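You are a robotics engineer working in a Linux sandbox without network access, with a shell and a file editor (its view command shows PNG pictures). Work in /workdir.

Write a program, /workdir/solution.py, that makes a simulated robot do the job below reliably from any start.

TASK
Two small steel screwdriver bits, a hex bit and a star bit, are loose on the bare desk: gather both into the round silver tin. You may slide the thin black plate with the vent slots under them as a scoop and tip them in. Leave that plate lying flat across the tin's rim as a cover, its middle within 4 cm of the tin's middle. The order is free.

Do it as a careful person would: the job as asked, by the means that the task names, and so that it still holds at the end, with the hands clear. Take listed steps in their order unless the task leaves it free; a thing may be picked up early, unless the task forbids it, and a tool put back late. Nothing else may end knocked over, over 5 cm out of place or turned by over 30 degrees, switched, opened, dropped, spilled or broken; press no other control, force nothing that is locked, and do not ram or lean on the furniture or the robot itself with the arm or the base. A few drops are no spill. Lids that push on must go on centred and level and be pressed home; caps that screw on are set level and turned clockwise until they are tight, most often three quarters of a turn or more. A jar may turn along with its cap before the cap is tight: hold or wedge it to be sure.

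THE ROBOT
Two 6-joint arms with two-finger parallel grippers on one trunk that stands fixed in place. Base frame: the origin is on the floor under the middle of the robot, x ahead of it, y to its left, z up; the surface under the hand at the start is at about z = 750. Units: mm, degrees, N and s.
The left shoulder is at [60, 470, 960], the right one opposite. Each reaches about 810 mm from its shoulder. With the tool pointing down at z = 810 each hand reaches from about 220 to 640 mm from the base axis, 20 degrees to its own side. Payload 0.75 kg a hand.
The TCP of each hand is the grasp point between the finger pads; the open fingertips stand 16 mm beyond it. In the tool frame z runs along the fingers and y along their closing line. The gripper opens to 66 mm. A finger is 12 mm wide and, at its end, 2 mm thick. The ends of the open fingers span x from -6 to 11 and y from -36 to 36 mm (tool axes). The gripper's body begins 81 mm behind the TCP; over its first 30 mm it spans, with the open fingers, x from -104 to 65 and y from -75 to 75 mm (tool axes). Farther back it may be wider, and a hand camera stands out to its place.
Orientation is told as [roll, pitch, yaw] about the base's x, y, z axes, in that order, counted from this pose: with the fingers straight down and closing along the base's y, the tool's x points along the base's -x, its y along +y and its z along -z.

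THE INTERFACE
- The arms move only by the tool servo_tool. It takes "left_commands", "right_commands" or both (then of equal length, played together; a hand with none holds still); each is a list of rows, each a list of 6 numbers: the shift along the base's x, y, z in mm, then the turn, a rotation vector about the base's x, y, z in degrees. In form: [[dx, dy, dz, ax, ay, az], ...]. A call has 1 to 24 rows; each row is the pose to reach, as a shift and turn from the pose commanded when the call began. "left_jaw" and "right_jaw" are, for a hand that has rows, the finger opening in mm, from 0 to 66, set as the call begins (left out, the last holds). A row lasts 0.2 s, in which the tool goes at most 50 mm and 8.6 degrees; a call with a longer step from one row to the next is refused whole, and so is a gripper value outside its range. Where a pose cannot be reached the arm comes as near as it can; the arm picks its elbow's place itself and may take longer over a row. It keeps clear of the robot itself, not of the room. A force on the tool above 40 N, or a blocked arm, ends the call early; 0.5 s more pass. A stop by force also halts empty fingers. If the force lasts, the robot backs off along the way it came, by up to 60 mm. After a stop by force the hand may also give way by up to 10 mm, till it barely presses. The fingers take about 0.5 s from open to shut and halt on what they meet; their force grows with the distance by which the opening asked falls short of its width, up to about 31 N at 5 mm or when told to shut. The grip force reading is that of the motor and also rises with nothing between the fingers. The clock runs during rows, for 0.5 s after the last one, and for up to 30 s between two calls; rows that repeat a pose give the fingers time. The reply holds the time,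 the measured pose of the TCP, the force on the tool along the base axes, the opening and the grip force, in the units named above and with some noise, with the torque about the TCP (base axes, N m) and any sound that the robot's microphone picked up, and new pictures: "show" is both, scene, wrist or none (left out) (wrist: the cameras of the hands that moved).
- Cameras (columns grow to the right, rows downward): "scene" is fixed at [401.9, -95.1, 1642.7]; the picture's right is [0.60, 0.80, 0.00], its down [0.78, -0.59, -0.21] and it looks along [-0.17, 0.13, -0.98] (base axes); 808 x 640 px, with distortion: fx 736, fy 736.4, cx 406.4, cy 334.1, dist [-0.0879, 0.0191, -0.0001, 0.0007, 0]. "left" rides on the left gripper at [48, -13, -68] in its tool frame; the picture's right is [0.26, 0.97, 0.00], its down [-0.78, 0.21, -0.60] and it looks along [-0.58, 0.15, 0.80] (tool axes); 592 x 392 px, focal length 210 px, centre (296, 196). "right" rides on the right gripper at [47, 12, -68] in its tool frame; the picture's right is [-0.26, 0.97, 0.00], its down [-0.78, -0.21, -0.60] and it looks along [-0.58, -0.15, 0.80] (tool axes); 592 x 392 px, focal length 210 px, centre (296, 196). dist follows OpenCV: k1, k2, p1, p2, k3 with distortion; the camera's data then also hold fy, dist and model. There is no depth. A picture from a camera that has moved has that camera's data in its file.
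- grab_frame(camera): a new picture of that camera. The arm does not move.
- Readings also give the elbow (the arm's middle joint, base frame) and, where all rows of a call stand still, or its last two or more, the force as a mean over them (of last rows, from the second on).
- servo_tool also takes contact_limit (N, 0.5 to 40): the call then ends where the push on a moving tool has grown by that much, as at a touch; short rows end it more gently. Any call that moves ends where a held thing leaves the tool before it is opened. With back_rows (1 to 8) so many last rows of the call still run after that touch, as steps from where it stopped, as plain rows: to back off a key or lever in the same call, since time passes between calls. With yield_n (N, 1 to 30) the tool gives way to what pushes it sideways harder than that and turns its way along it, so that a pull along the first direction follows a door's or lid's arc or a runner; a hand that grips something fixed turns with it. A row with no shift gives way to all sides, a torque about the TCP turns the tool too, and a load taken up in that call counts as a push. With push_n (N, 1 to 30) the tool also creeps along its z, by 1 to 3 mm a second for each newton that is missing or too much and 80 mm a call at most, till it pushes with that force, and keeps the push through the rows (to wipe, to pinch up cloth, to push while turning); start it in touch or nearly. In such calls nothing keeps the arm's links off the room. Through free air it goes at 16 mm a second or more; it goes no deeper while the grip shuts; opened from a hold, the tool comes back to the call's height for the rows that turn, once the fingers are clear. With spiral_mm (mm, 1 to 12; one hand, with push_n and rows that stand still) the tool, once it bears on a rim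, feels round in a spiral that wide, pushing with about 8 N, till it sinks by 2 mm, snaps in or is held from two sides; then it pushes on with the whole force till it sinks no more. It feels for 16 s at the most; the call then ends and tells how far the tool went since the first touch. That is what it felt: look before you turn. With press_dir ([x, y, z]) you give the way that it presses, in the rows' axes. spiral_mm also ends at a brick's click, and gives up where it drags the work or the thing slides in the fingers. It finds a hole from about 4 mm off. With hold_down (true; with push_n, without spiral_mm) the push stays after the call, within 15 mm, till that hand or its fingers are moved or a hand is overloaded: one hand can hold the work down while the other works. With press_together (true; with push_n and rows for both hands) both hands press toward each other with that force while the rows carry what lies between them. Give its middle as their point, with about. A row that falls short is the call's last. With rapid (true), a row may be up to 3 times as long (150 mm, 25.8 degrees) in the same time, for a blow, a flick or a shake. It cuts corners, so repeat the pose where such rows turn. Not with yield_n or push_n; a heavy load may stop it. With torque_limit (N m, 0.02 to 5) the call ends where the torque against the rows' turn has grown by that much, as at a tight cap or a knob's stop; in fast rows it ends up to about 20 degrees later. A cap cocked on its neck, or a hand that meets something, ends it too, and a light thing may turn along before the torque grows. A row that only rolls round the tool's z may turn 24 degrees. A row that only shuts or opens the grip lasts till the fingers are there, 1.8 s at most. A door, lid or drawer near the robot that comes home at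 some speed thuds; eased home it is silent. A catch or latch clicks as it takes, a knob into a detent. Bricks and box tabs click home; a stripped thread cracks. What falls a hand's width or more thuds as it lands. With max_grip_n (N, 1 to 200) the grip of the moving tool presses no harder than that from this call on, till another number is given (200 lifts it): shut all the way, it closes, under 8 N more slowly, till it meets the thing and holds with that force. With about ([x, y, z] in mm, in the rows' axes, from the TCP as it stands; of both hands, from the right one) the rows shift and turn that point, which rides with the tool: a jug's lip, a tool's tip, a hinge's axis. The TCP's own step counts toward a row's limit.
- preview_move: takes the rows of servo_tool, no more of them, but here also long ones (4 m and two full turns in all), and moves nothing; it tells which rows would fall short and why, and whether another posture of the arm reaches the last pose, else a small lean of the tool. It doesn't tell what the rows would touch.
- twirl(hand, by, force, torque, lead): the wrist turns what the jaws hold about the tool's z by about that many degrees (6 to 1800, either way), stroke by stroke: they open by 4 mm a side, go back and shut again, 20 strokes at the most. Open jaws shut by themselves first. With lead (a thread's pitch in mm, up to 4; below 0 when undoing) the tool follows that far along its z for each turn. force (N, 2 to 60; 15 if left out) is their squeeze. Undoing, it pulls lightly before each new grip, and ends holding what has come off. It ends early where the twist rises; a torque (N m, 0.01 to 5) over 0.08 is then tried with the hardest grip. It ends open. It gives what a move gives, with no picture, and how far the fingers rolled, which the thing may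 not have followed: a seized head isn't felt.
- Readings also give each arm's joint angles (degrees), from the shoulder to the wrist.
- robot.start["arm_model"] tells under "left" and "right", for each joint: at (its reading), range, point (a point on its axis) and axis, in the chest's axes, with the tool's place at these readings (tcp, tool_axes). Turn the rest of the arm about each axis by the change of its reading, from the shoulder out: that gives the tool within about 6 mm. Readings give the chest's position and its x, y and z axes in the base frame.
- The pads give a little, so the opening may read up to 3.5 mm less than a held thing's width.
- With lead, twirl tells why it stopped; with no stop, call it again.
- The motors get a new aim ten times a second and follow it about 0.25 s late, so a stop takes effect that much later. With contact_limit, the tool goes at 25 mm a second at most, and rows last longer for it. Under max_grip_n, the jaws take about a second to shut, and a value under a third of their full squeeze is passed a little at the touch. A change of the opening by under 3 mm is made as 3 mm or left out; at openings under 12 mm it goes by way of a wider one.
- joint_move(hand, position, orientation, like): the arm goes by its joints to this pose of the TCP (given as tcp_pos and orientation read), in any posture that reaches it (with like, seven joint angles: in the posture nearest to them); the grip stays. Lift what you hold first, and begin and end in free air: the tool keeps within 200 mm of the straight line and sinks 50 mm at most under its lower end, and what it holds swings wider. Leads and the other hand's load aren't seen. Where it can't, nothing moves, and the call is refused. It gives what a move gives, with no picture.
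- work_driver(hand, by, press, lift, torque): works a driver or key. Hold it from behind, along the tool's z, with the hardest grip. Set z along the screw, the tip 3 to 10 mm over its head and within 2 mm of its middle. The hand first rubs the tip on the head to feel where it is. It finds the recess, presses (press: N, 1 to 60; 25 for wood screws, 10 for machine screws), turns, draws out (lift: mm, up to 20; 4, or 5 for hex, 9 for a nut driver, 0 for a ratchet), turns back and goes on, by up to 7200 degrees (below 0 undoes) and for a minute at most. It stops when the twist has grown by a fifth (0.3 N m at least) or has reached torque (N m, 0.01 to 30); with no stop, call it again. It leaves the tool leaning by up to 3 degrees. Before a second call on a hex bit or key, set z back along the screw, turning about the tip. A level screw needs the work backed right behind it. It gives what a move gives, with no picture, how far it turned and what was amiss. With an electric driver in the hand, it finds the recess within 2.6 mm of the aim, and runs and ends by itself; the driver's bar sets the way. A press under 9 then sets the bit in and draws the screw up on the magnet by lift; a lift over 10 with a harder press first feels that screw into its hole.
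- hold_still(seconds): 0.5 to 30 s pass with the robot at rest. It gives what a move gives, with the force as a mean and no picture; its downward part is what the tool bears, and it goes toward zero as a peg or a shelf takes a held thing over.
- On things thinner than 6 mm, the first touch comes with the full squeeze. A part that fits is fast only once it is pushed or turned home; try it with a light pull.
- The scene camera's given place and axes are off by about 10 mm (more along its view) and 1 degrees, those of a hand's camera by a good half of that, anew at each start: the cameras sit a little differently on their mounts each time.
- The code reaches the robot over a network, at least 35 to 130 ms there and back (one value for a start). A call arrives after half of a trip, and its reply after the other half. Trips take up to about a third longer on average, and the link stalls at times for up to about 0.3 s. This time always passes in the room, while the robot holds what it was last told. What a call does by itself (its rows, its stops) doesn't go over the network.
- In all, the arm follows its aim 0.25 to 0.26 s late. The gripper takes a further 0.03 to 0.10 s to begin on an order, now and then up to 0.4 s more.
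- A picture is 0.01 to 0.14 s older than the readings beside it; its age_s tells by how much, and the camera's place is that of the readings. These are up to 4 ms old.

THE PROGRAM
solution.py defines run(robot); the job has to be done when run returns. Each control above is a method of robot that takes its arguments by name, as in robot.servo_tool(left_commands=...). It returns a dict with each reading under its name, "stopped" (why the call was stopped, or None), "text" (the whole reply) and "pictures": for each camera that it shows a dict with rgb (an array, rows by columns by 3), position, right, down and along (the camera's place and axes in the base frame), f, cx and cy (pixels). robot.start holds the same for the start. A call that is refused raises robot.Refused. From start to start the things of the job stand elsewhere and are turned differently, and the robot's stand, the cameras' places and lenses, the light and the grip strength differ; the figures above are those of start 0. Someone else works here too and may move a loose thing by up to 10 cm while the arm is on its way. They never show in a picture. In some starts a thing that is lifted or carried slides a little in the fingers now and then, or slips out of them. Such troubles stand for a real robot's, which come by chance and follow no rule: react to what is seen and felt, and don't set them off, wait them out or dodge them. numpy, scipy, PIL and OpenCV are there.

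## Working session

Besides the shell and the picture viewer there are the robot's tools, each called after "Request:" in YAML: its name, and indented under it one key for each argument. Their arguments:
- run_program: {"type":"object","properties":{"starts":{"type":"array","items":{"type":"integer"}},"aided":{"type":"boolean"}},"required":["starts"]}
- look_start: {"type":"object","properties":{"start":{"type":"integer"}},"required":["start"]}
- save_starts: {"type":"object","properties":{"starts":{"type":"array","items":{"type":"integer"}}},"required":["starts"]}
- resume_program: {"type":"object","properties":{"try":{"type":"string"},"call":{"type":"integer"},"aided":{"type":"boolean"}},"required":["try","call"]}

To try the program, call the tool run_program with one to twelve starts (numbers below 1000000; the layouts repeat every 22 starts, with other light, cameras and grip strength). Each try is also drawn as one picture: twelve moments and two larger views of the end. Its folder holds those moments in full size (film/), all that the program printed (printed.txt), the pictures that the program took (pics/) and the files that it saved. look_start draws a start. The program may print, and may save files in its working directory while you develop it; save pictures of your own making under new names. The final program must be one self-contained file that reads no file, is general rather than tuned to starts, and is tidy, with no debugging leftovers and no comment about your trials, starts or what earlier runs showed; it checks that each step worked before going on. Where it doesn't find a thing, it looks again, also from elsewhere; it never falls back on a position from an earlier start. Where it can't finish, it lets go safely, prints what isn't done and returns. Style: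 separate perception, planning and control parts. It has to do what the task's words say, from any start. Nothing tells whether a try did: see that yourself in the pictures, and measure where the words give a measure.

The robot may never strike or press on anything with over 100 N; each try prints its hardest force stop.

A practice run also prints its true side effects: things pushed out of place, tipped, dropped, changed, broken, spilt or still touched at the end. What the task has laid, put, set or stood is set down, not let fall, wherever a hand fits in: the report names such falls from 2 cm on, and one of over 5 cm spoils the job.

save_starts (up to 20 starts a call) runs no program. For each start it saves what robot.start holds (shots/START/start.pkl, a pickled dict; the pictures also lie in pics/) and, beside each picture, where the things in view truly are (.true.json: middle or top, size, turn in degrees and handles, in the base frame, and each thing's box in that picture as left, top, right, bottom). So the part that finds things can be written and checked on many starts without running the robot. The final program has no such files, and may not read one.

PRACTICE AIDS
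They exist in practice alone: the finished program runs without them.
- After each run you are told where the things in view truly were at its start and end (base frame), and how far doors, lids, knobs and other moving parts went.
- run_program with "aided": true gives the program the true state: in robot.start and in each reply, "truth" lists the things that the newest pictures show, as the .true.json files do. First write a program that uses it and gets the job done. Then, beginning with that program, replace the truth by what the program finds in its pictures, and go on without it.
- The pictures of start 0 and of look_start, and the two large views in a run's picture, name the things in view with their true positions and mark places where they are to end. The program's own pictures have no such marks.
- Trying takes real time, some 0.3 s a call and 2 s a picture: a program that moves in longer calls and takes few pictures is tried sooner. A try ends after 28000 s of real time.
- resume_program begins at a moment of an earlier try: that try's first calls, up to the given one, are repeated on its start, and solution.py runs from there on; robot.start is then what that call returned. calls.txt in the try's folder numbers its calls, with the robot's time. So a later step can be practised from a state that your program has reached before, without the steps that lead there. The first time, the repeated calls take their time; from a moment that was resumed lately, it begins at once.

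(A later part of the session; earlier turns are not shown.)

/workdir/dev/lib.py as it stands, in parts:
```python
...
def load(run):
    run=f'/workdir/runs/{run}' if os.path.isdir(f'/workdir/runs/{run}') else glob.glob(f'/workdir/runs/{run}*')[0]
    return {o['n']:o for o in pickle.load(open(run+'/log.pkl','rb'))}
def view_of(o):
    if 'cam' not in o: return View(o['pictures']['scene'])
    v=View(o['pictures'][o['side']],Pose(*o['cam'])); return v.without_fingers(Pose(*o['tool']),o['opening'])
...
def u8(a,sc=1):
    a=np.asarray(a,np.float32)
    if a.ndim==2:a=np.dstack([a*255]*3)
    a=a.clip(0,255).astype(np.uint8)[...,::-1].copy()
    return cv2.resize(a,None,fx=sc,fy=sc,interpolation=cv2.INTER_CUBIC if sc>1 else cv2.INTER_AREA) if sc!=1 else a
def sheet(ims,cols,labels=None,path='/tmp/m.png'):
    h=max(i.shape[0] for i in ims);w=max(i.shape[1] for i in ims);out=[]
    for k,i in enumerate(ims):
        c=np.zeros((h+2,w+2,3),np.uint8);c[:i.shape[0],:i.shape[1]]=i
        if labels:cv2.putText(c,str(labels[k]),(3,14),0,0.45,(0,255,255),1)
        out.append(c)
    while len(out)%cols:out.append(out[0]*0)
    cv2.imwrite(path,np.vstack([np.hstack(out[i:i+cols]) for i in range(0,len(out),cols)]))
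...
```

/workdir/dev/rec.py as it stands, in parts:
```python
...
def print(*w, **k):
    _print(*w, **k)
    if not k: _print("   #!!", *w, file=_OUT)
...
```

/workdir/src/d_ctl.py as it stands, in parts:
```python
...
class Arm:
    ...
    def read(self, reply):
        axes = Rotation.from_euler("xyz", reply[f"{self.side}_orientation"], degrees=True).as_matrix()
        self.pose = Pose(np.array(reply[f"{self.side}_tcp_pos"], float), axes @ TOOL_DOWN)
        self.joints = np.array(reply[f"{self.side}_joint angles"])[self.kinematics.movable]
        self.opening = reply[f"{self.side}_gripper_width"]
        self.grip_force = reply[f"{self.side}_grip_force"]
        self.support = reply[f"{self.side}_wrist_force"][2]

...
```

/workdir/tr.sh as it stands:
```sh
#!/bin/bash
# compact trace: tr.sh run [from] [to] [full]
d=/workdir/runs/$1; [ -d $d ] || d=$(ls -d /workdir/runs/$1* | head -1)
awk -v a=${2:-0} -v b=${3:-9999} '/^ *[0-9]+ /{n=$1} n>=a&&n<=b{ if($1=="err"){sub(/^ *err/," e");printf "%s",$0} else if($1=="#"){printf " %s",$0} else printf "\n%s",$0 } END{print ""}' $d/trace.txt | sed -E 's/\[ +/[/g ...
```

Request:
run_program:
  starts: [1000,1001,1002,1003,1004,1005,1006,1007]
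  aided: true

```text
start 1000: the program ran to its end; ended at 103 s after 73 calls; force stops 0; side effects: none; picture: runs/023_start1000/film.png
truly, at the start (base frame, mm): hex bit middle [446.0, -140.0, 752.0], turned -90.0 degrees; screw tin middle [385.0, -16.0, 764.0], turned 94.0 degrees; star bit middle [416.0, 50.0, 752.0], turned -90.0 degrees; memory cover middle [350.0, 130.0, 751.0], turned -90.0 degrees; stickered netbook right touchpad button middle [459.0, 181.0, 775.0], slid to -0.0 (shut 0.0, open 1.0); rubber pad middle [372.0, 11.0, 753.0], turned 179.0 degrees; stickered netbook left touchpad button middle [452.0, 221.0, 775.0], slid to -0.0 (shut 0.0, open 1.0); dusting brush middle [418.0, -231.0, 756.0], turned 23.0 degrees; toothbrush middle [442.0, -283.0, 756.0], turned 21.0 degrees; stickered netbook lid middle [548.0, 218.0, 782.0], turned to -0.0 degrees (shut 0.0, open 115.0); stickered netbook top cover middle [543.0, 217.0, 765.0], turned -80.0 degrees; stickered netbook middle [555.0, 219.0, 762.0], turned -80.0 degrees; long flat screwdriver middle [484.0, -316.0, 763.0], turned 30.0 degrees; plain netbook right touchpad button middle [304.0, 393.0, 775.0], slid to -0.0 (shut 0.0, open 1.0); plain netbook left touchpad button middle [285.0, 428.0, 775.0], slid to -0.0 (shut 0.0, open 1.0); plain netbook top cover middle [365.0, 449.0, 765.0], turned -61.0 degrees
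truly, at the end (base frame, mm): hex bit middle [446.0, -140.0, 752.0], turned -90.0 degrees; screw tin middle [382.0, -17.0, 764.0], turned 94.0 degrees; star bit middle [416.0, 50.0, 752.0], turned -90.0 degrees; memory cover middle [379.0, -20.0, 778.0], turned -79.0 degrees; plain netbook left touchpad button middle [285.0, 428.0, 775.0], slid to -0.0 (shut 0.0, open 1.0); plain netbook right touchpad button middle [304.0, 393.0, 775.0], slid to -0.0 (shut 0.0, open 1.0); plain netbook top cover middle [365.0, 449.0, 765.0], turned -61.0 degrees; plain netbook middle [370.0, 452.0, 761.0], turned -61.0 degrees; spare netbook keyboard middle [385.0, -530.0, 752.0], turned -86.0 degrees; toothbrush middle [442.0, -283.0, 756.0], turned 21.0 degrees; dusting brush middle [418.0, -231.0, 756.0], turned 23.0 degrees; long flat screwdriver middle [484.0, -316.0, 763.0], turned 30.0 degrees; stickered netbook lid middle [548.0, 218.0, 782.0], turned to -0.0 degrees (shut 0.0, open 115.0); stickered netbook top cover middle [543.0, 217.0, 765.0], turned -80.0 degrees; stickered netbook middle [555.0, 219.0, 762.0], turned -80.0 degrees
truly, parts that move: stickered netbook right touchpad button slides from 0 (shut) to 1 (open) mm: -0 at the start, -0 to -0 on the way, -0 at the end; stickered netbook left touchpad button slides from 0 (shut) to 1 (open) mm: -0 at the start, -0 to -0 on the way, -0 at the end; stickered netbook lid turns from 0 (shut) to 115 (open) degrees: -0 at the start, -0 to -0 on the way, -0 at the end; plain netbook right touchpad button slides from 0 (shut) to 1 (open) mm: -0 at the start, -0 to -0 on the way, -0 at the end; plain netbook left touchpad button slides from 0 (shut) to 1 (open) mm: -0 at the start, -0 to -0 on the way, -0 at the end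; plain netbook lid turns from 0 (shut) to 115 (open) degrees: 134.3 at the start, 134.3 to 134.3 on the way, 134.3 at the end; power supply switch turns from -12 (shut) to 12 (open) degrees: -12 at the start, -12 to -12 on the way, -12 at the end
DROP 28 turned 2
Trying again: dropped on purpose.

start 1001: the program ran to its end; ended at 212 s after 154 calls; force stops 0; side effects: none; picture: runs/023_start1001/film.png
truly, at the start (base frame, mm): hex bit middle [446.0, -140.0, 752.0], turned -90.0 degrees; screw tin middle [407.0, -19.0, 764.0], turned 92.0 degrees; star bit middle [416.0, 50.0, 752.0], turned -90.0 degrees; memory cover middle [350.0, 130.0, 751.0], turned -90.0 degrees; dusting brush middle [418.0, -231.0, 756.0], turned 23.0 degrees; toothbrush middle [442.0, -283.0, 756.0], turned 21.0 degrees; rubber pad middle [395.0, 9.0, 753.0], turned 177.0 degrees; stickered netbook right touchpad button middle [459.0, 182.0, 775.0], slid to -0.0 (shut 0.0, open 1.0); stickered netbook left touchpad button middle [452.0, 221.0, 775.0], slid to -0.0 (shut 0.0, open 1.0); long flat screwdriver middle [484.0, -316.0, 763.0], turned 30.0 degrees; plain netbook right touchpad button middle [304.0, 393.0, 775.0], slid to -0.0 (shut 0.0, open 1.0); stickered netbook lid middle [548.0, 218.0, 782.0], turned to -0.0 degrees (shut 0.0, open 115.0); stickered netbook top cover middle [543.0, 217.0, 765.0], turned -80.0 degrees; stickered netbook middle [555.0, 219.0, 762.0], turned -80.0 degrees; charging plug middle [636.0, -210.0, 756.0], turned 8.0 degrees; plain netbook left touchpad button middle [285.0, 428.0, 775.0], slid to -0.0 (shut 0.0, open 1.0)
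truly, at the end (base frame, mm): hex bit middle [446.0, -140.0, 752.0], turned -90.0 degrees; screw tin middle [408.0, -20.0, 764.0], turned 92.0 degrees; star bit middle [416.0, 50.0, 752.0], turned -90.0 degrees; memory cover middle [406.0, -19.0, 778.0], turned -70.0 degrees; plain netbook left touchpad button middle [285.0, 428.0, 775.0], slid to -0.0 (shut 0.0, open 1.0); plain netbook right touchpad button middle [304.0, 393.0, 775.0], slid to -0.0 (shut 0.0, open 1.0); plain netbook top cover middle [365.0, 449.0, 765.0], turned -61.0 degrees; plain netbook middle [370.0, 452.0, 761.0], turned -61.0 degrees; spare netbook keyboard middle [385.0, -530.0, 752.0], turned -86.0 degrees; toothbrush middle [442.0, -283.0, 756.0], turned 21.0 degrees; plain netbook power button middle [478.0, 390.0, 776.0], slid to -0.0 (shut 0.0, open 1.0); plain netbook lid middle [498.0, 522.0, 843.0], turned to 134.3 degrees (shut 0.0, open 115.0); dusting brush middle [418.0, -231.0, 756.0], turned 23.0 degrees; long flat screwdriver middle [484.0, -316.0, 763.0], turned 30.0 degrees; stickered netbook lid middle [548.0, 218.0, 782.0], turned to -0.0 degrees (shut 0.0, open 115.0); stickered netbook top cover middle [543.0, 217.0, 765.0], turned -80.0 degrees
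truly, parts that move: stickered netbook right touchpad button slides from 0 (shut) to 1 (open) mm: -0 at the start, -0 to -0 on the way, -0 at the end; stickered netbook left touchpad button slides from 0 (shut) to 1 (open) mm: -0 at the start, -0 to -0 on the way, -0 at the end; plain netbook right touchpad button slides from 0 (shut) to 1 (open) mm: -0 at the start, -0 to -0 on the way, -0 at the end; stickered netbook lid turns from 0 (shut) to 115 (open) degrees: -0 at the start, -0 to -0 on the way, -0 at the end; plain netbook left touchpad button slides from 0 (shut) to 1 (open) mm: -0 at the start, -0 to -0 on the way, -0 at the end; plain netbook power button slides from 0 (shut) to 1 (open) mm: -0 at the start, -0 to -0 on the way, -0 at the end; plain netbook lid turns from 0 (shut) to 115 (open) degrees: 134.3 at the start, 134.3 to 134.3 on the way, 134.3 at the end; power supply switch turns from -12 (shut) to 12 (open) degrees: -12 at the start, -12 to -12 on the way, -12 at the end
Trying again: the left arm was stopped: stopped in row 6 (left hand): the held thing left the tool; the commanded pose is now the measured one.
Trying again: the left arm was stopped: stopped in row 5 (left hand): the held thing left the tool; the commanded pose is now the measured one.
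Trying again: the left arm was stopped: stopped in row 5 (left hand): the held thing left the tool; the commanded pose is now the measured one.
DROP 50 turned 4
Trying again: dropped on purpose.

start 1002: the program ran to its end; ended at 158 s after 123 calls; force stops 0; side effects: none; picture: runs/023_start1002/film.png
truly, at the start (base frame, mm): hex bit middle [446.0, -140.0, 752.0], turned -90.0 degrees; screw tin middle [398.0, -23.0, 764.0], turned -127.0 degrees; star bit middle [416.0, 50.0, 752.0], turned -90.0 degrees; memory cover middle [350.0, 130.0, 751.0], turned -90.0 degrees; rubber pad middle [390.0, -52.0, 753.0], turned -42.0 degrees; dusting brush middle [418.0, -231.0, 756.0], turned 23.0 degrees; stickered netbook right touchpad button middle [459.0, 182.0, 775.0], slid to -0.0 (shut 0.0, open 1.0); stickered netbook left touchpad button middle [452.0, 221.0, 775.0], slid to -0.0 (shut 0.0, open 1.0); toothbrush middle [442.0, -283.0, 756.0], turned 21.0 degrees; stickered netbook lid middle [548.0, 218.0, 782.0], turned to -0.0 degrees (shut 0.0, open 115.0); stickered netbook top cover middle [543.0, 217.0, 765.0], turned -80.0 degrees; long flat screwdriver middle [484.0, -316.0, 763.0], turned 30.0 degrees; stickered netbook middle [555.0, 219.0, 762.0], turned -80.0 degrees; plain netbook right touchpad button middle [304.0, 393.0, 775.0], slid to -0.0 (shut 0.0, open 1.0); plain netbook power button middle [478.0, 390.0, 776.0], slid to -0.0 (shut 0.0, open 1.0); charging plug middle [636.0, -210.0, 756.0], turned 8.0 degrees
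truly, at the end (base frame, mm): hex bit middle [446.0, -140.0, 752.0], turned -90.0 degrees; screw tin middle [399.0, -24.0, 764.0], turned -127.0 degrees; star bit middle [416.0, 50.0, 752.0], turned -90.0 degrees; memory cover middle [399.0, -24.0, 778.0], turned -71.0 degrees; plain netbook left touchpad button middle [285.0, 428.0, 775.0], slid to -0.0 (shut 0.0, open 1.0); plain netbook right touchpad button middle [304.0, 393.0, 775.0], slid to -0.0 (shut 0.0, open 1.0); plain netbook top cover middle [365.0, 449.0, 765.0], turned -61.0 degrees; plain netbook middle [370.0, 452.0, 761.0], turned -61.0 degrees; spare netbook keyboard middle [385.0, -530.0, 752.0], turned -86.0 degrees; plain netbook power button middle [478.0, 390.0, 776.0], slid to -0.0 (shut 0.0, open 1.0); plain netbook lid middle [498.0, 522.0, 843.0], turned to 134.3 degrees (shut 0.0, open 115.0); toothbrush middle [442.0, -283.0, 756.0], turned 21.0 degrees; dusting brush middle [418.0, -231.0, 756.0], turned 23.0 degrees; long flat screwdriver middle [484.0, -316.0, 763.0], turned 30.0 degrees; stickered netbook lid middle [548.0, 218.0, 782.0], turned to -0.0 degrees (shut 0.0, open 115.0); stickered netbook top cover middle [543.0, 217.0, 765.0], turned -80.0 degrees
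truly, parts that move: stickered netbook right touchpad button slides from 0 (shut) to 1 (open) mm: -0 at the start, -0 to -0 on the way, -0 at the end; stickered netbook left touchpad button slides from 0 (shut) to 1 (open) mm: -0 at the start, -0 to -0 on the way, -0 at the end; stickered netbook lid turns from 0 (shut) to 115 (open) degrees: -0 at the start, -0 to -0 on the way, -0 at the end; plain netbook right touchpad button slides from 0 (shut) to 1 (open) mm: -0 at the start, -0 to -0 on the way, -0 at the end; plain netbook power button slides from 0 (shut) to 1 (open) mm: -0 at the start, -0 to -0 on the way, -0 at the end; plain netbook left touchpad button slides from 0 (shut) to 1 (open) mm: -0 at the start, -0 to -0 on the way, -0 at the end; plain netbook lid turns from 0 (shut) to 115 (open) degrees: 134.3 at the start, 134.3 to 134.3 on the way, 134.3 at the end
Trying again: the left arm was stopped: stopped in row 4 (left hand): the held thing left the tool; the commanded pose is now the measured one.
DROP 60 turned 1
Trying again: dropped on purpose.
Trying again: the left arm was stopped: stopped in row 5 (left hand): the held thing left the tool; the commanded pose is now the measured one.

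start 1003: the program ran to its end; ended at 582 s after 329 calls; force stops 1, the hardest at 40 N; side effects: tin tipped; rubber pad tipped; open netbook hatch on the floor; tin screw1 on the floor; tin screw2 on the floor; tin screw3 on the floor; picture: runs/023_start1003/film.png
truly, at the start (base frame, mm): hex bit middle [446.0, -140.0, 752.0], turned -90.0 degrees; screw tin middle [338.0, -111.0, 764.0], turned 6.0 degrees; star bit middle [416.0, 50.0, 752.0], turned -90.0 degrees; memory cover middle [350.0, 130.0, 751.0], turned -90.0 degrees; stickered netbook right touchpad button middle [459.0, 181.0, 775.0], slid to -0.0 (shut 0.0, open 1.0); stickered netbook left touchpad button middle [452.0, 221.0, 775.0], slid to -0.0 (shut 0.0, open 1.0); rubber pad middle [365.0, -97.0, 753.0], turned 91.0 degrees; dusting brush middle [418.0, -231.0, 756.0], turned 23.0 degrees; toothbrush middle [442.0, -283.0, 756.0], turned 21.0 degrees; stickered netbook lid middle [548.0, 218.0, 782.0], turned to -0.0 degrees (shut 0.0, open 115.0); stickered netbook top cover middle [543.0, 217.0, 765.0], turned -80.0 degrees; stickered netbook middle [555.0, 219.0, 762.0], turned -80.0 degrees; plain netbook right touchpad button middle [304.0, 393.0, 775.0], slid to -0.0 (shut 0.0, open 1.0); long flat screwdriver middle [484.0, -316.0, 763.0], turned 30.0 degrees; plain netbook power button middle [478.0, 389.0, 776.0], slid to -0.0 (shut 0.0, open 1.0); plain netbook left touchpad button middle [285.0, 428.0, 775.0], slid to -0.0 (shut 0.0, open 1.0)
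truly, at the end (base frame, mm): hex bit middle [446.0, -140.0, 752.0], turned -90.0 degrees; screw tin middle [297.0, 61.0, 44.0], turned -168.0 degrees; star bit middle [416.0, 50.0, 752.0], turned -90.0 degrees; plain netbook left touchpad button middle [285.0, 428.0, 775.0], slid to -0.0 (shut 0.0, open 1.0); plain netbook right touchpad button middle [304.0, 393.0, 775.0], slid to -0.0 (shut 0.0, open 1.0); plain netbook top cover middle [365.0, 449.0, 765.0], turned -61.0 degrees; plain netbook middle [370.0, 452.0, 761.0], turned -61.0 degrees; spare netbook keyboard middle [385.0, -530.0, 752.0], turned -86.0 degrees; plain netbook lid middle [498.0, 522.0, 843.0], turned to 134.3 degrees (shut 0.0, open 115.0); plain netbook power button middle [478.0, 389.0, 776.0], slid to -0.0 (shut 0.0, open 1.0); toothbrush middle [442.0, -283.0, 756.0], turned 21.0 degrees; dusting brush middle [418.0, -231.0, 756.0], turned 23.0 degrees; long flat screwdriver middle [484.0, -316.0, 763.0], turned 30.0 degrees; stickered netbook lid middle [548.0, 218.0, 782.0], turned to -0.0 degrees (shut 0.0, open 115.0); stickered netbook top cover middle [543.0, 217.0, 765.0], turned -80.0 degrees; stickered netbook middle [555.0, 219.0, 762.0], turned -80.0 degrees
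truly, parts that move: stickered netbook right touchpad button slides from 0 (shut) to 1 (open) mm: -0 at the start, -0 to -0 on the way, -0 at the end; stickered netbook left touchpad button slides from 0 (shut) to 1 (open) mm: -0 at the start, -0 to -0 on the way, -0 at the end; stickered netbook lid turns from 0 (shut) to 115 (open) degrees: -0 at the start, -0 to -0 on the way, -0 at the end; plain netbook right touchpad button slides from 0 (shut) to 1 (open) mm: -0 at the start, -0 to -0 on the way, -0 at the end; plain netbook power button slides from 0 (shut) to 1 (open) mm: -0 at the start, -0 to -0 on the way, -0 at the end; plain netbook left touchpad button slides from 0 (shut) to 1 (open) mm: -0 at the start, -0 to -0 on the way, -0 at the end; plain netbook lid turns from 0 (shut) to 115 (open) degrees: 134.3 at the start, 134.3 to 134.3 on the way, 134.3 at the end; power supply switch turns from -12 (shut) to 12 (open) degrees: -12 at the start, -12 to -12 on the way, -12 at the end
Trying again: the left arm was stopped: stopped in row 1 (left hand): the force on the tool passed its limit at 40 N (the readings are from after the stop); the commanded pose is now the measured one.
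DROP 57 turned 1
Trying again: dropped on purpose.
Trying again: the plate is out of reach.
Trying again: the plate is not where it was seen.
Trying again: the plate is nowhere to be seen.
Trying again: the plate is nowhere to be seen.
Trying again: the plate is nowhere to be seen.
Trying again: the plate is nowhere to be seen.
Trying again: the plate is nowhere to be seen.
Trying again: the plate is nowhere to be seen.
Trying again: the plate is nowhere to be seen.
Trying again: the plate is nowhere to be seen.
Not done: the plate does not cover the tin.

start 1004: the program ran to its end; ended at 301 s after 174 calls; force stops 0; side effects: none; picture: runs/023_start1004/film.png
truly, at the start (base frame, mm): hex bit middle [496.0, -90.0, 752.0], turned -90.0 degrees; screw tin middle [392.0, -41.0, 764.0], turned -167.0 degrees; star bit middle [466.0, 100.0, 752.0], turned -90.0 degrees; memory cover middle [400.0, 180.0, 751.0], turned -90.0 degrees; rubber pad middle [367.0, -58.0, 753.0], turned -82.0 degrees; dusting brush middle [468.0, -181.0, 756.0], turned 23.0 degrees; stickered netbook right touchpad button middle [509.0, 231.0, 775.0], slid to -0.0 (shut 0.0, open 1.0); stickered netbook left touchpad button middle [502.0, 271.0, 775.0], slid to -0.0 (shut 0.0, open 1.0); toothbrush middle [492.0, -233.0, 756.0], turned 21.0 degrees; plain netbook right touchpad button middle [354.0, 443.0, 775.0], slid to -0.0 (shut 0.0, open 1.0); stickered netbook lid middle [598.0, 268.0, 782.0], turned to -0.0 degrees (shut 0.0, open 115.0); stickered netbook top cover middle [593.0, 267.0, 765.0], turned -80.0 degrees; long flat screwdriver middle [534.0, -266.0, 763.0], turned 30.0 degrees; stickered netbook middle [605.0, 269.0, 762.0], turned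 -80.0 degrees; plain netbook left touchpad button middle [335.0, 478.0, 775.0], slid to -0.0 (shut 0.0, open 1.0); plain netbook top cover middle [415.0, 499.0, 765.0], turned -61.0 degrees
truly, at the end (base frame, mm): hex bit middle [496.0, -90.0, 752.0], turned -90.0 degrees; screw tin middle [392.0, -41.0, 764.0], turned -167.0 degrees; star bit middle [466.0, 100.0, 752.0], turned -90.0 degrees; memory cover middle [401.0, -3.0, 778.0], turned -101.0 degrees; plain netbook right touchpad button middle [354.0, 443.0, 775.0], slid to -0.0 (shut 0.0, open 1.0); plain netbook left touchpad button middle [335.0, 478.0, 775.0], slid to -0.0 (shut 0.0, open 1.0); plain netbook top cover middle [415.0, 499.0, 765.0], turned -61.0 degrees; plain netbook middle [420.0, 502.0, 761.0], turned -61.0 degrees; spare netbook keyboard middle [435.0, -480.0, 752.0], turned -86.0 degrees; toothbrush middle [492.0, -233.0, 756.0], turned 21.0 degrees; dusting brush middle [468.0, -181.0, 756.0], turned 23.0 degrees
truly, parts that move: stickered netbook right touchpad button slides from 0 (shut) to 1 (open) mm: -0 at the start, -0 to -0 on the way, -0 at the end; stickered netbook left touchpad button slides from 0 (shut) to 1 (open) mm: -0 at the start, -0 to -0 on the way, -0 at the end; plain netbook right touchpad button slides from 0 (shut) to 1 (open) mm: -0 at the start, -0 to -0 on the way, -0 at the end; stickered netbook lid turns from 0 (shut) to 115 (open) degrees: -0 at the start, -0 to -0 on the way, -0 at the end; plain netbook left touchpad button slides from 0 (shut) to 1 (open) mm: -0 at the start, -0 to -0 on the way, -0 at the end; plain netbook lid turns from 0 (shut) to 115 (open) degrees: 134.3 at the start, 134.3 to 134.3 on the way, 134.3 at the end;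 tuning dial turns from 0 (shut) to 240 (open) degrees: 60 at the start, 60 to 60 on the way, 60 at the end; plain netbook power button slides from 0 (shut) to 1 (open) mm: -0 at the start, -0 to -0 on the way, -0 at the end
Trying again: the tin is not where it was seen.
Trying again: the left arm was stopped: stopped in row 6 (left hand): the held thing left the tool; the commanded pose is now the measured one.
DROP 44 turned 9
Trying again: dropped on purpose.
Trying again: the plate is no longer where it was.
Trying again: the plate is no longer where it was.
Trying again: the plate is no longer where it was.
Trying again: the plate is no longer where it was.
Trying again: the plate is no longer where it was.
Trying again: the plate is no longer where it was.
Trying again: the plate is no longer where it was.
Trying again: the plate is no longer where it was.
Trying again: the plate is no longer where it was.
Not done: the plate does not cover the tin.

start 1005: the program ran to its end; ended at 152 s after 117 calls; force stops 0; side effects: none; picture: runs/023_start1005/film.png
truly, at the start (base frame, mm): hex bit middle [446.0, -140.0, 752.0], turned -90.0 degrees; screw tin middle [433.0, -36.0, 764.0], turned -11.0 degrees; star bit middle [416.0, 50.0, 752.0], turned -90.0 degrees; memory cover middle [350.0, 130.0, 751.0], turned -90.0 degrees; stickered netbook right touchpad button middle [459.0, 181.0, 775.0], slid to -0.0 (shut 0.0, open 1.0); stickered netbook left touchpad button middle [452.0, 221.0, 775.0], slid to -0.0 (shut 0.0, open 1.0); stickered netbook lid middle [548.0, 218.0, 782.0], turned to -0.0 degrees (shut 0.0, open 115.0); stickered netbook top cover middle [543.0, 217.0, 765.0], turned -80.0 degrees; stickered netbook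 middle [555.0, 219.0, 762.0], turned -80.0 degrees; plain netbook right touchpad button middle [304.0, 393.0, 775.0], slid to -0.0 (shut 0.0, open 1.0); plain netbook power button middle [478.0, 389.0, 776.0], slid to -0.0 (shut 0.0, open 1.0); rubber pad middle [463.0, -31.0, 753.0], turned 74.0 degrees; dusting brush middle [418.0, -231.0, 756.0], turned 23.0 degrees; plain netbook left touchpad button middle [285.0, 428.0, 775.0], slid to -0.0 (shut 0.0, open 1.0); plain netbook top cover middle [365.0, 449.0, 765.0], turned -61.0 degrees; plain netbook middle [370.0, 452.0, 761.0], turned -61.0 degrees
truly, at the end (base frame, mm): hex bit middle [446.0, -140.0, 752.0], turned -90.0 degrees; screw tin middle [433.0, -37.0, 764.0], turned -11.0 degrees; star bit middle [416.0, 63.0, 752.0], turned -90.0 degrees; memory cover middle [431.0, -39.0, 778.0], turned -80.0 degrees; plain netbook left touchpad button middle [285.0, 428.0, 775.0], slid to -0.0 (shut 0.0, open 1.0); plain netbook right touchpad button middle [304.0, 393.0, 775.0], slid to -0.0 (shut 0.0, open 1.0); plain netbook top cover middle [365.0, 449.0, 765.0], turned -61.0 degrees; plain netbook middle [370.0, 452.0, 761.0], turned -61.0 degrees; spare netbook keyboard middle [385.0, -530.0, 752.0], turned -86.0 degrees; plain netbook lid middle [498.0, 522.0, 843.0], turned to 134.3 degrees (shut 0.0, open 115.0); plain netbook power button middle [478.0, 389.0, 776.0], slid to -0.0 (shut 0.0, open 1.0); toothbrush middle [442.0, -283.0, 756.0], turned 21.0 degrees; stickered netbook left touchpad button middle [452.0, 221.0, 775.0], slid to -0.0 (shut 0.0, open 1.0); dusting brush middle [418.0, -231.0, 756.0], turned 23.0 degrees; stickered netbook right touchpad button middle [459.0, 181.0,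 775.0], slid to -0.0 (shut 0.0, open 1.0); long flat screwdriver middle [484.0, -316.0, 763.0], turned 30.0 degrees
truly, parts that move: stickered netbook right touchpad button slides from 0 (shut) to 1 (open) mm: -0 at the start, -0 to -0 on the way, -0 at the end; stickered netbook left touchpad button slides from 0 (shut) to 1 (open) mm: -0 at the start, -0 to -0 on the way, -0 at the end; stickered netbook lid turns from 0 (shut) to 115 (open) degrees: -0 at the start, -0 to -0 on the way, -0 at the end; plain netbook right touchpad button slides from 0 (shut) to 1 (open) mm: -0 at the start, -0 to -0 on the way, -0 at the end; plain netbook power button slides from 0 (shut) to 1 (open) mm: -0 at the start, -0 to -0 on the way, -0 at the end; plain netbook left touchpad button slides from 0 (shut) to 1 (open) mm: -0 at the start, -0 to -0 on the way, -0 at the end; plain netbook lid turns from 0 (shut) to 115 (open) degrees: 134.3 at the start, 134.3 to 134.3 on the way, 134.3 at the end
Trying again: the left arm was stopped: stopped in row 5 (left hand): the held thing left the tool; the commanded pose is now the measured one.
DROP 46 turned 2
Trying again: dropped on purpose.

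start 1006: the program ran to its end; ended at 94 s after 73 calls; force stops 0; side effects: none; picture: runs/023_start1006/film.png
truly, at the start (base frame, mm): hex bit middle [496.0, -140.0, 752.0], turned -90.0 degrees; screw tin middle [445.0, -21.0, 764.0], turned -110.0 degrees; star bit middle [466.0, 50.0, 752.0], turned -90.0 degrees; memory cover middle [400.0, 130.0, 751.0], turned -90.0 degrees; plain netbook right touchpad button middle [354.0, 393.0, 775.0], slid to -0.0 (shut 0.0, open 1.0); spare netbook keyboard middle [435.0, -530.0, 752.0], turned -86.0 degrees; plain netbook left touchpad button middle [335.0, 428.0, 775.0], slid to -0.0 (shut 0.0, open 1.0); stickered netbook lid middle [598.0, 218.0, 782.0], turned to -0.0 degrees (shut 0.0, open 115.0); stickered netbook top cover middle [593.0, 217.0, 765.0], turned -80.0 degrees; plain netbook top cover middle [415.0, 449.0, 765.0], turned -61.0 degrees; stickered netbook middle [605.0, 219.0, 762.0], turned -80.0 degrees; plain netbook middle [420.0, 452.0, 761.0], turned -61.0 degrees
truly, at the end (base frame, mm): hex bit middle [496.0, -140.0, 752.0], turned -90.0 degrees; screw tin middle [445.0, -21.0, 764.0], turned -111.0 degrees; star bit middle [466.0, 50.0, 752.0], turned -90.0 degrees; memory cover middle [441.0, -22.0, 778.0], turned -75.0 degrees; plain netbook left touchpad button middle [335.0, 428.0, 775.0], slid to -0.0 (shut 0.0, open 1.0); plain netbook right touchpad button middle [354.0, 393.0, 775.0], slid to -0.0 (shut 0.0, open 1.0); plain netbook top cover middle [415.0, 449.0, 765.0], turned -61.0 degrees; plain netbook middle [420.0, 452.0, 761.0], turned -61.0 degrees; spare netbook keyboard middle [435.0, -530.0, 752.0], turned -86.0 degrees; toothbrush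 middle [492.0, -283.0, 756.0], turned 21.0 degrees; plain netbook lid middle [548.0, 522.0, 843.0], turned to 134.3 degrees (shut 0.0, open 115.0); dusting brush middle [468.0, -231.0, 756.0], turned 23.0 degrees
truly, parts that move: plain netbook right touchpad button slides from 0 (shut) to 1 (open) mm: -0 at the start, -0 to -0 on the way, -0 at the end; plain netbook left touchpad button slides from 0 (shut) to 1 (open) mm: -0 at the start, -0 to -0 on the way, -0 at the end; stickered netbook lid turns from 0 (shut) to 115 (open) degrees: -0 at the start, -0 to -0 on the way, -0 at the end; plain netbook lid turns from 0 (shut) to 115 (open) degrees: 134.3 at the start, 134.3 to 134.3 on the way, 134.3 at the end; voltage dial turns from 0 (shut) to 240 (open) degrees: 0 at the start, 0 to 0 on the way, 0 at the end; parts box lid turns from 0 (shut) to 105 (open) degrees: -0 at the start, -0 to -0 on the way, -0 at the end; stickered netbook right touchpad button slides from 0 (shut) to 1 (open) mm: -0 at the start, -0 to -0 on the way, -0 at the end; stickered netbook left touchpad button slides from 0 (shut) to 1 (open) mm: -0 at the start, -0 to -0 on the way, -0 at the end
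DROP 76 turned 0
Trying again: dropped on purpose.

start 1007: the program ran to its end; ended at 91 s after 66 calls; force stops 0; side effects: none; picture: runs/023_start1007/film.png
truly, at the start (base frame, mm): hex bit middle [496.0, -90.0, 752.0], turned -90.0 degrees; screw tin middle [420.0, 15.0, 764.0], turned -140.0 degrees; star bit middle [466.0, 100.0, 752.0], turned -90.0 degrees; memory cover middle [400.0, 180.0, 751.0], turned -90.0 degrees; rubber pad middle [405.0, -12.0, 753.0], turned -55.0 degrees; plain netbook right touchpad button middle [354.0, 443.0, 775.0], slid to -0.0 (shut 0.0, open 1.0); stickered netbook lid middle [598.0, 268.0, 782.0], turned to -0.0 degrees (shut 0.0, open 115.0); stickered netbook top cover middle [593.0, 267.0, 765.0], turned -80.0 degrees; plain netbook left touchpad button middle [335.0, 478.0, 775.0], slid to -0.0 (shut 0.0, open 1.0); stickered netbook middle [605.0, 269.0, 762.0], turned -80.0 degrees; dusting brush middle [468.0, -181.0, 756.0], turned 23.0 degrees; plain netbook top cover middle [415.0, 499.0, 765.0], turned -61.0 degrees; toothbrush middle [492.0, -233.0, 756.0], turned 21.0 degrees; plain netbook middle [420.0, 502.0, 761.0], turned -61.0 degrees
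truly, at the end (base frame, mm): hex bit middle [496.0, -90.0, 752.0], turned -90.0 degrees; screw tin middle [417.0, 19.0, 764.0], turned -136.0 degrees; star bit middle [466.0, 100.0, 752.0], turned -90.0 degrees; memory cover middle [415.0, 18.0, 778.0], turned -82.0 degrees; plain netbook right touchpad button middle [354.0, 443.0, 775.0], slid to -0.0 (shut 0.0, open 1.0); plain netbook left touchpad button middle [335.0, 478.0, 775.0], slid to -0.0 (shut 0.0, open 1.0); plain netbook top cover middle [415.0, 499.0, 765.0], turned -61.0 degrees; plain netbook middle [420.0, 502.0, 761.0], turned -61.0 degrees; spare netbook keyboard middle [435.0, -480.0, 752.0], turned -86.0 degrees; toothbrush middle [492.0, -233.0, 756.0], turned 21.0 degrees; dusting brush middle [468.0, -181.0, 756.0], turned 23.0 degrees
truly, parts that move: plain netbook right touchpad button slides from 0 (shut) to 1 (open) mm: -0 at the start, -0 to -0 on the way, -0 at the end; stickered netbook lid turns from 0 (shut) to 115 (open) degrees: -0 at the start, -0 to -0 on the way, -0 at the end; plain netbook left touchpad button slides from 0 (shut) to 1 (open) mm: -0 at the start, -0 to -0 on the way, -0 at the end; plain netbook lid turns from 0 (shut) to 115 (open) degrees: 134.3 at the start, 134.3 to 134.3 on the way, 134.3 at the end; power supply switch turns from -12 (shut) to 12 (open) degrees: -12 at the start, -12 to -12 on the way, -12 at the end; voltage dial turns from 0 (shut) to 240 (open) degrees: 0 at the start, 0 to 0 on the way, 0 at the end; stickered netbook right touchpad button slides from 0 (shut) to 1 (open) mm: -0 at the start, -0 to -0 on the way, -0 at the end; stickered netbook left touchpad button slides from 0 (shut) to 1 (open) mm: -0 at the start, -0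 to -0 on the way, -0 at the end
DROP 36 turned 1
Trying again: dropped on purpose.
```

```bash
cd /workdir && n=$(grep -B6 "DROP" runs/023_start1003/trace.txt | grep -oE '^ *[0-9]+' | tail -1); echo $n; ./tr.sh 023_start1003 $n $((n+34)) full | cut -c1-250; python3 - <<'E'
exec(open('/workdir/dev/lib.py').read())
L=load('023_start1003');ns=[];last=None
for n,o in L.items():
    t={x['name']:(x['centre'],x.get('tilt')) for x in (o.get('truth') or []) if x['name'] in('screw tin','memory cover')}
    if o['kind']=='grab_frame' and 45<n<110: print(n,t)
E
```

```text
60

 60 l p[341.4 -49 810.5] o[-0.1 -25 -91.8] Fz1.7 w54.2 g25 e [-0.3 -0.9 -0.6]
 #!! DROP 57 turned 1
 61 l p[341.3 -49.3 810.2] o[0.1 -24.9 -92] Fz2.0 w65.3 
 62 l p[341.8 -50.5 839.6] o[0.3 -25.1 -92.2] Fz-8.4 w65.3 e [0.5 -1.2 1.5]
 #!! Trying again: dropped on purpose.
 63 l p[286.4 170.6 929.3] o[-5.4 -12.5 -44.9] Fz-3.5 w65.3 e [0.5 0.8 -0.5]
 64 l p[228.8 390.7 1017.2] o[0 0.3 0.5] Fz1.2 w65.3 e [-1.3 0.5 -2.8] e [-1.3 0.5 -2.8]
 65 picture scene # find_plate [346 -42 751.5] y85 s0.91
 66 l p[286.6 183.9 947] o[-1.3 -2 -47.5] Fz-1.9 w65.3 e [-1.5 1.2 -0.8]
 67 l p[348.4 -26.7 877.2] o[0 -5 -94.9] Fz-2.2 w65.3 e [0.9 -1.5 -1.2] e [0.9 -1.5 -1.2]
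 68 l p[347.2 -25 849.3] o[0.3 -5.3 -94.9] Fz5.6 w65.3 e [-0.3 0.2 0.9]
 69 picture left # find_plate [338 -40 751.5]] y95 s0.63 # find_plate [338 -38 767.7]] y93 n[3.1 19.5] # fit_rim [343.6 -103.3 781.3] y-0 n[3.5 0.1] 75/89 # covers False # plan_plate_grasps []
 #!! Trying again: the plate is out of reach.
 70 l p[287.2 180.5 932.1] o[-0.8 -2.5 -47.6] Fz-1.9 w65.3 e [-1.4 -2.1 -2.5]
 71 l p[231.2 391.4 1021.2] o[-0.3 0.1 0.3] Fz3.9 w65.3 e [1.1 1.2 1.2] e [1.1 1.2 1.2]
 72 picture scene # find_plate [346 -42 751.5]] y0 s0.30 # plan_plate_grasps [P(p-30 a0 c4.0)] # plan_plate_grasps [P(p-10 a0 c0.0)]
 73 r p[358.8 -105.6 865] o[-0.2 0.1 50.7] Fz-0.4 w66.0 e [0.6 -2 -1.1]
 74 r p[360.1 -102.8 837.5] o[-0.1 0 51.2] Fz5.0 w66.0 e [1.9 0.8 1.4]
 75 picture right # find_tin [344 -118 777] y0 s0.32 # fit_rim [343.9 -119.2 777.6] y-0 n[2.1 2.3] 83/120 # count_bits_in_tin 0
 76 r p[345.1 -58.3 847.2] o[0.2 -5.2 85] Fz0.1 w66.0 e [0.6 0.5 -0.7]
 77 picture right # find_plate [344 -56 751.5]] y90 s0.35 # find_plate [344 -68 767.7]] y90 n[-1.8 23.3] # fit_rim [348.3 -118.6 778.1] y-0 n[0.3 0.2] 29/35 # covers False # plan_plate_grasps [P(p-10 a0 c0.0)]
 78 r p[342.2 -42.7 822.6] o[-1.8 14.4 90.3] Fz1.2 w66.0 e [-0.7 -1.5 -0.4]
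 79 picture right # track_plate [346 -47.1 770.2]] 101/115
 80 r p[345.6 -36.6 802.7] o[-2 14.2 90.1] Fz3.6 w66.0 e [0.1 0.6 -0.3]
 81 picture right # track_plate [345.7 -46.9 770.5]] 112/115
 82 r p[344.4 -35.2 790] o[-1.6 13.8 89.8] Fz4.9 w66.0 e [-0.9 1.9 0.6]
 83 r p[345.3 -37 788.4] o[-1.8 14.1 89.9] Fz-7.4 w66.0 e [0 0.1 -1]
 84 picture right # track_plate [345.3 -46 770.1]] 114/115
 85 r p[345.9 -37.9 787.4] o[-2.1 14.2 89.9] Fz4.1 w66.0 e [0.6 -0.9 1.5]
 86 r p[345.3 -38.7 783.5] o[-2 14.3 89.9] Fz4.3 w66.0 e [-0.6 -0.8 -1.4]
 87 r p[345.5 -38.4 781.7] o[-2.1 14.2 89.9] Fz4.5 w66.0 e [0.2 0.3 0.7]
 88 r p[345.7 -38.6 779.2] o[-2 14.2 89.9] Fz3.7 w66.0 e [0.2 -0.2 0]
 89 r p[345.7 -38.8 776.6] o[-2.1 14.2 89.9] Fz5.1 w66.0 e [0 -0.2 -0.1]
 90 picture right # track_plate [344.8 -45.4 770.4]] 112/115
 91 r p[345.8 -38.9 775.7] o[-2 14.2 89.9] Fz5.1 w54.2 g25 
 92 r p[346.7 -37.9 814.1] o[-2 14.2 89.9] Fz-7.7 w54.2 g25 e [0.9 1 0.7]
 93 r p[345.6 -49.8 813.3] o[-1.3 6.9 90.2] Fz-4.6 w54.2 g25 e [-0.7 0.1 -0.2]
 94 r p[343.6 -97.9 812.3] o[-0.2 -9.8 90.5] Fz-6.0 w54.2 g25 e [-0.9 0.1 1.1]
46 {'screw tin': ([338.0, -111.0, 764.0], 0), 'memory cover': ([348.0, 129.0, 751.0], 0)}
53 {'screw tin': ([338.0, -111.0, 764.0], 0), 'memory cover': ([348.0, 129.0, 751.0], 0)}
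65 {'screw tin': ([338.0, -111.0, 764.0], 0), 'memory cover': ([339.0, -43.0, 769.0], 21)}
69 {'screw tin': ([338.0, -111.0, 764.0], 0), 'memory cover': ([339.0, -43.0, 769.0], 21)}
72 {'screw tin': ([338.0, -111.0, 764.0], 0), 'memory cover': ([339.0, -43.0, 769.0], 21)}
75 {'screw tin': ([338.0, -111.0, 764.0], 0), 'memory cover': ([339.0, -43.0, 769.0], 21)}
77 {'screw tin': ([338.0, -111.0, 764.0], 0), 'memory cover': ([339.0, -43.0, 769.0], 21)}
79 {'screw tin': ([338.0, -111.0, 764.0], 0), 'memory cover': ([339.0, -43.0, 769.0], 21)}
81 {'screw tin': ([338.0, -111.0, 764.0], 0), 'memory cover': ([339.0, -43.0, 769.0], 21)}
84 {'screw tin': ([338.0, -111.0, 764.0], 0), 'memory cover': ([339.0, -43.0, 769.0], 21)}
90 {'screw tin': ([338.0, -111.0, 764.0], 0), 'memory cover': ([339.0, -43.0, 769.0], 21)}
96 {'screw tin': ([338.0, -111.0, 764.0], 0), 'memory cover': ([343.0, -116.0, 804.0], 4)}
107 {'screw tin': ([337.0, -134.0, 833.0], 10), 'memory cover': ([347.0, -137.0, 846.0], 10)}
```

```bash
cd /workdir && ./tr.sh 023_start1003 95 112 full | cut -c1-250; python3 - <<'E'
exec(open('/workdir/dev/lib.py').read())
L=load('023_start1003')
ns=(77,90,96,107)
sheet([u8(view_of(L[n]).rgb) for n in ns],2,ns)
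E
```

```text
 95 r p[343.1 -115.5 809.6] o[0.2 -10.2 90.4] Fz-5.2 w54.2 g25 e [-0.8 0.2 -0.7]
 96 picture right # track_plate [342.9 -119.5 802.4]] 101/115 # tin_has_left False
 97 r p[344.4 -116.7 791.2] o[0.6 -9.9 90.3] Fz3.8 w54.2 g26 e [0.2 -1.6 0.9]
 98 r p[345 -116.4 787.4] o[0.7 -9.7 90.3] Fz2.7 w54.2 g25 e [0.6 0.3 -1.3]
 99 r p[345.3 -116 786.3] o[0.7 -9.7 90.4] Fz7.3 w54.2 g25 e [0.3 0.4 1.4]
100 r p[346.2 -115.4 786.2] o[0.6 -9.9 90.3] Fz7.9 w54.2 g25 e [0.9 0.6 2.4]
101 r p[347.3 -115.3 785.3] o[0.4 -10.1 90.3] Fz10.5 w54.2 g25 e [1.1 0.1 1.6]
102 r p[347.9 -114.2 785.1] o[0.2 -10.3 90.3] Fz12.4 w54.2 g25 e [0.6 1.1 2.3]
103 r p[348.1 -113.9 785.1] o[0.2 -10.3 90.3] Fz6.3 w54.2 g24 
104 r p[347.9 -114 784.9] o[0.2 -10.3 90.4] Fz6.1 w63.4 
105 r p[347.6 -114.5 835.5] o[0.6 -9.7 90.4] Fz-9.9 w63.4 e [-0.3 -0.5 -1.9]
106 r p[344.1 -136.1 847.6] o[-0.1 -5.3 90.1] Fz-5.2 w63.4 e [0 -0.1 -0.3]
107 picture right # find_plate [409.9 -131.2 751.5]] y90 s0.14 # find_plate [401.9 -133.2 767.7]] y86 n[-7.6 12.7]
108 r p[405.4 -149.5 876.8] o[-0.1 -4.7 86.1] Fz-1.2 w63.4 e [-1.8 0.3 -1.1]
109 r p[408.2 -148 849.6] o[0 -5.2 85.3] Fz4.5 w63.4 e [1 1.8 1.7]
110 picture right # find_plate [278.5 -129 751.5]] y110 s0.17 # find_plate [468.5 -181 767.7] y110 s0.19 # measure_plate None
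111 r p[405.9 -169.2 891.9] o[-0.1 -5.1 85.5] Fz-4.4 w63.4 e [0.1 -1.5 -1]
112 picture right # find_plate [496.5 -195 751.5]] y85 s0.15 # find_plate [368.5 -157 767.7] y115 s0.14 # measure_plate None
 #!! Trying again: the plate is not where it was seen.
```

View /tmp/m.png

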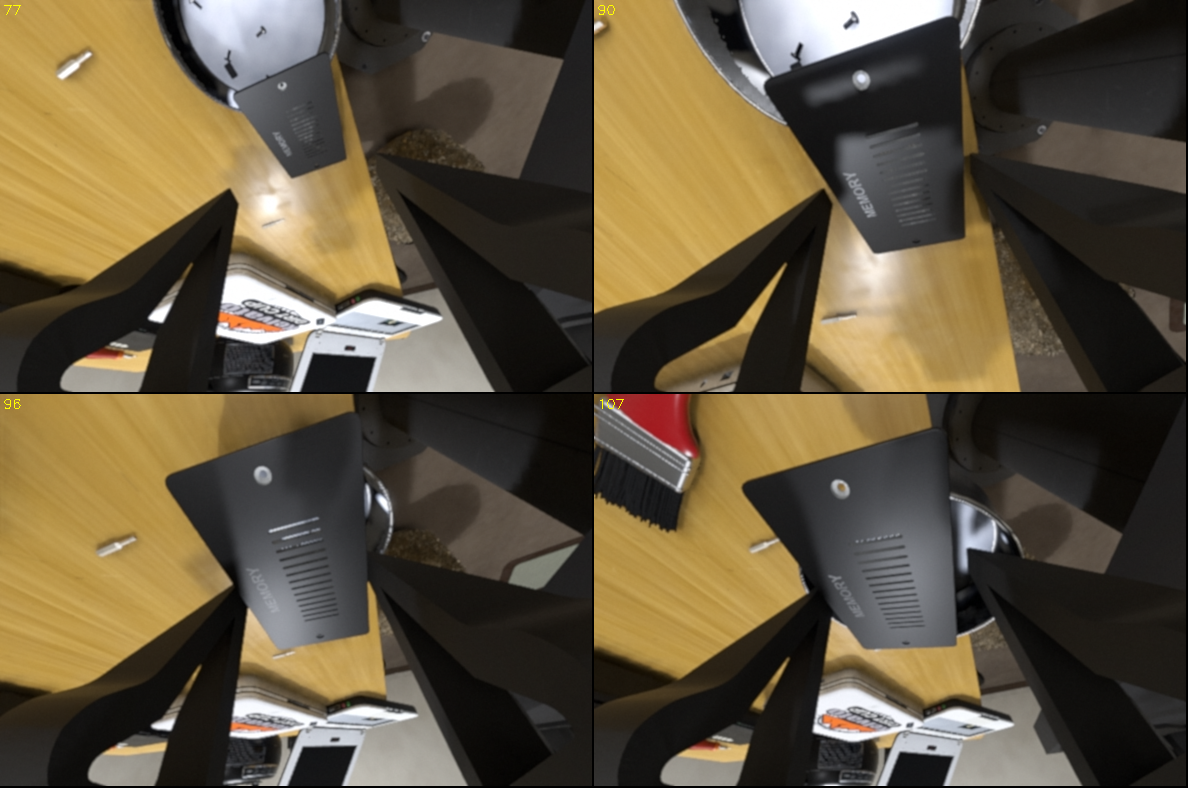

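```bash
cd /workdir && n=$(grep -B6 "DROP" runs/023_start1004/trace.txt | grep -oE '^ *[0-9]+' | tail -1); ./tr.sh 023_start1004 0 12 | cut -c1-200; ./tr.sh 023_start1004 $n $((n+32)) | cut -c1-200; python3 - <<'E'
import glob,pickle,numpy as np
rows=[]
for d in sorted(glob.glob('runs/01[78]_*')+glob.glob('runs/02*')):
    try: L=pickle.load(open(d+'/log.pkl','rb'))
    except Exception: continue
    S=[o for o in L if o['kind']=='servo_tool']
    for a,o in zip(S,S[1:]):
        h='left' if 'left_commands' in o['args'] else 'right'
        if o['args'].get(h+'_jaw')==47.0:
            rows.append((a[h+'_wrist_force'][2],bool(o['stopped']),round(o[h+'_grip_force']),a[h+'_wrist_force'][:2],o[h+'_wrist_force']))
rows.sort(key=lambda r:-r[0])
for r in rows[:14]: print(r)
print(len(rows),[r for r in rows[14:] if r[1]])
E
```

```text
 3 picture scene # find_tin [408 402 777] y0 s0.35
 4 picture scene # find_plate [392 192 751.5]] y0 s0.35 # plan_plate_grasps [P(p-10 a0 c0.0)] # plan_plate_grasps []
 7 picture left # find_tin [526 352 777] y0 s0.12 # fit_rim None # fit_rim None
 #!! Trying again: the tin is not where it was seen.
 9 picture scene # find_plate [392 192 751.5] y90 s0.98
 12 picture left # find_tin [400 -56 777] y0 s0.51 # plan_plate_grasps [P(p-25 a0 c3.0)] # plan_plate_grasps []
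 #!! DROP 44 turned 9
 #!! Trying again: dropped on purpose.
 90 picture scene # find_plate [392 2 751.5] y80 s0.83
 94 picture left # find_plate [394 -88 751.5]] y85 s0.38 # find_plate [400 -16 767.7]] y81 n[4.8 3] # fit_rim [391.1 -49.8 784.4] y0 n[-0.5 2.1] 86/90 # covers False # plan_plate_grasps [P(p-20 a-20 c
 96 picture left # track_plate None
 #!! Trying again: the plate is no longer where it was.
 99 picture scene # find_plate [392 2 751.5] y80 s0.83
103 picture left # find_plate [394 -86 751.5]] y80 s0.39 # find_plate [400 -14 767.7]] y81 n[6.6 2.8] # fit_rim [391.4 -49.7 784.2] y0 n[-0.6 2.1] 88/89 # covers False # plan_plate_grasps [P(p-35 a-10
105 picture left # track_plate None
 #!! Trying again: the plate is no longer where it was.
108 picture scene # find_plate [392 2 751.5] y80 s0.83
112 picture left # find_plate [394 -86 751.5]] y85 s0.39 # find_plate [400 -16 767.7]] y81 n[6.4 2.9] # fit_rim [391.2 -50.2 784.1] y0 n[-0.4 1.9] 89/89 # covers False # plan_plate_grasps [P(p-35 a-10
114 picture left # track_plate None
 #!! Trying again: the plate is no longer where it was.
117 picture scene # find_plate [392 2 751.5] y80 s0.83
(20.7, True, 24, [-11.4, 12.4], [-2.5, -0.1, -0.1])
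(18.9, False, 32, [-1.4, 4.9], [-5.2, 4.3, 12.9])
(17.4, False, 33, [3.7, -1.4], [-0.8, 0.6, 16.1])
(17.0, False, 25, [-4.0, 7.7], [-0.5, 3.7, 9.4])
(16.9, False, 25, [-9.8, 10.9], [-8.9, 8.4, 11.5])
(16.6, False, 33, [-3.2, 6.5], [-2.2, 5.4, 12.3])
(16.5, False, 33, [-0.4, 2.4], [-0.9, 1.1, 15.2])
(16.5, False, 21, [2.3, 0.8], [-4.4, 2.9, 12.1])
(16.3, False, 32, [-10.1, 7.8], [-6.3, 4.9, 13.6])
(16.2, False, 25, [-4.5, 8.4], [-2.7, 4.1, 10.1])
(16.0, False, 30, [-6.8, 6.0], [-10.1, 7.3, 12.2])
(16.0, False, 33, [-11.4, 15.1], [-7.8, 7.3, 10.0])
(15.6, False, 28, [0.3, 4.4], [-4.9, 4.9, 13.7])
(15.0, True, 18, [-8.7, 11.1], [1.6, -1.5, 0.7])
67 [(14.9, True, 22, [-7.0, 8.2], [1.3, -0.6, -0.2])]
```

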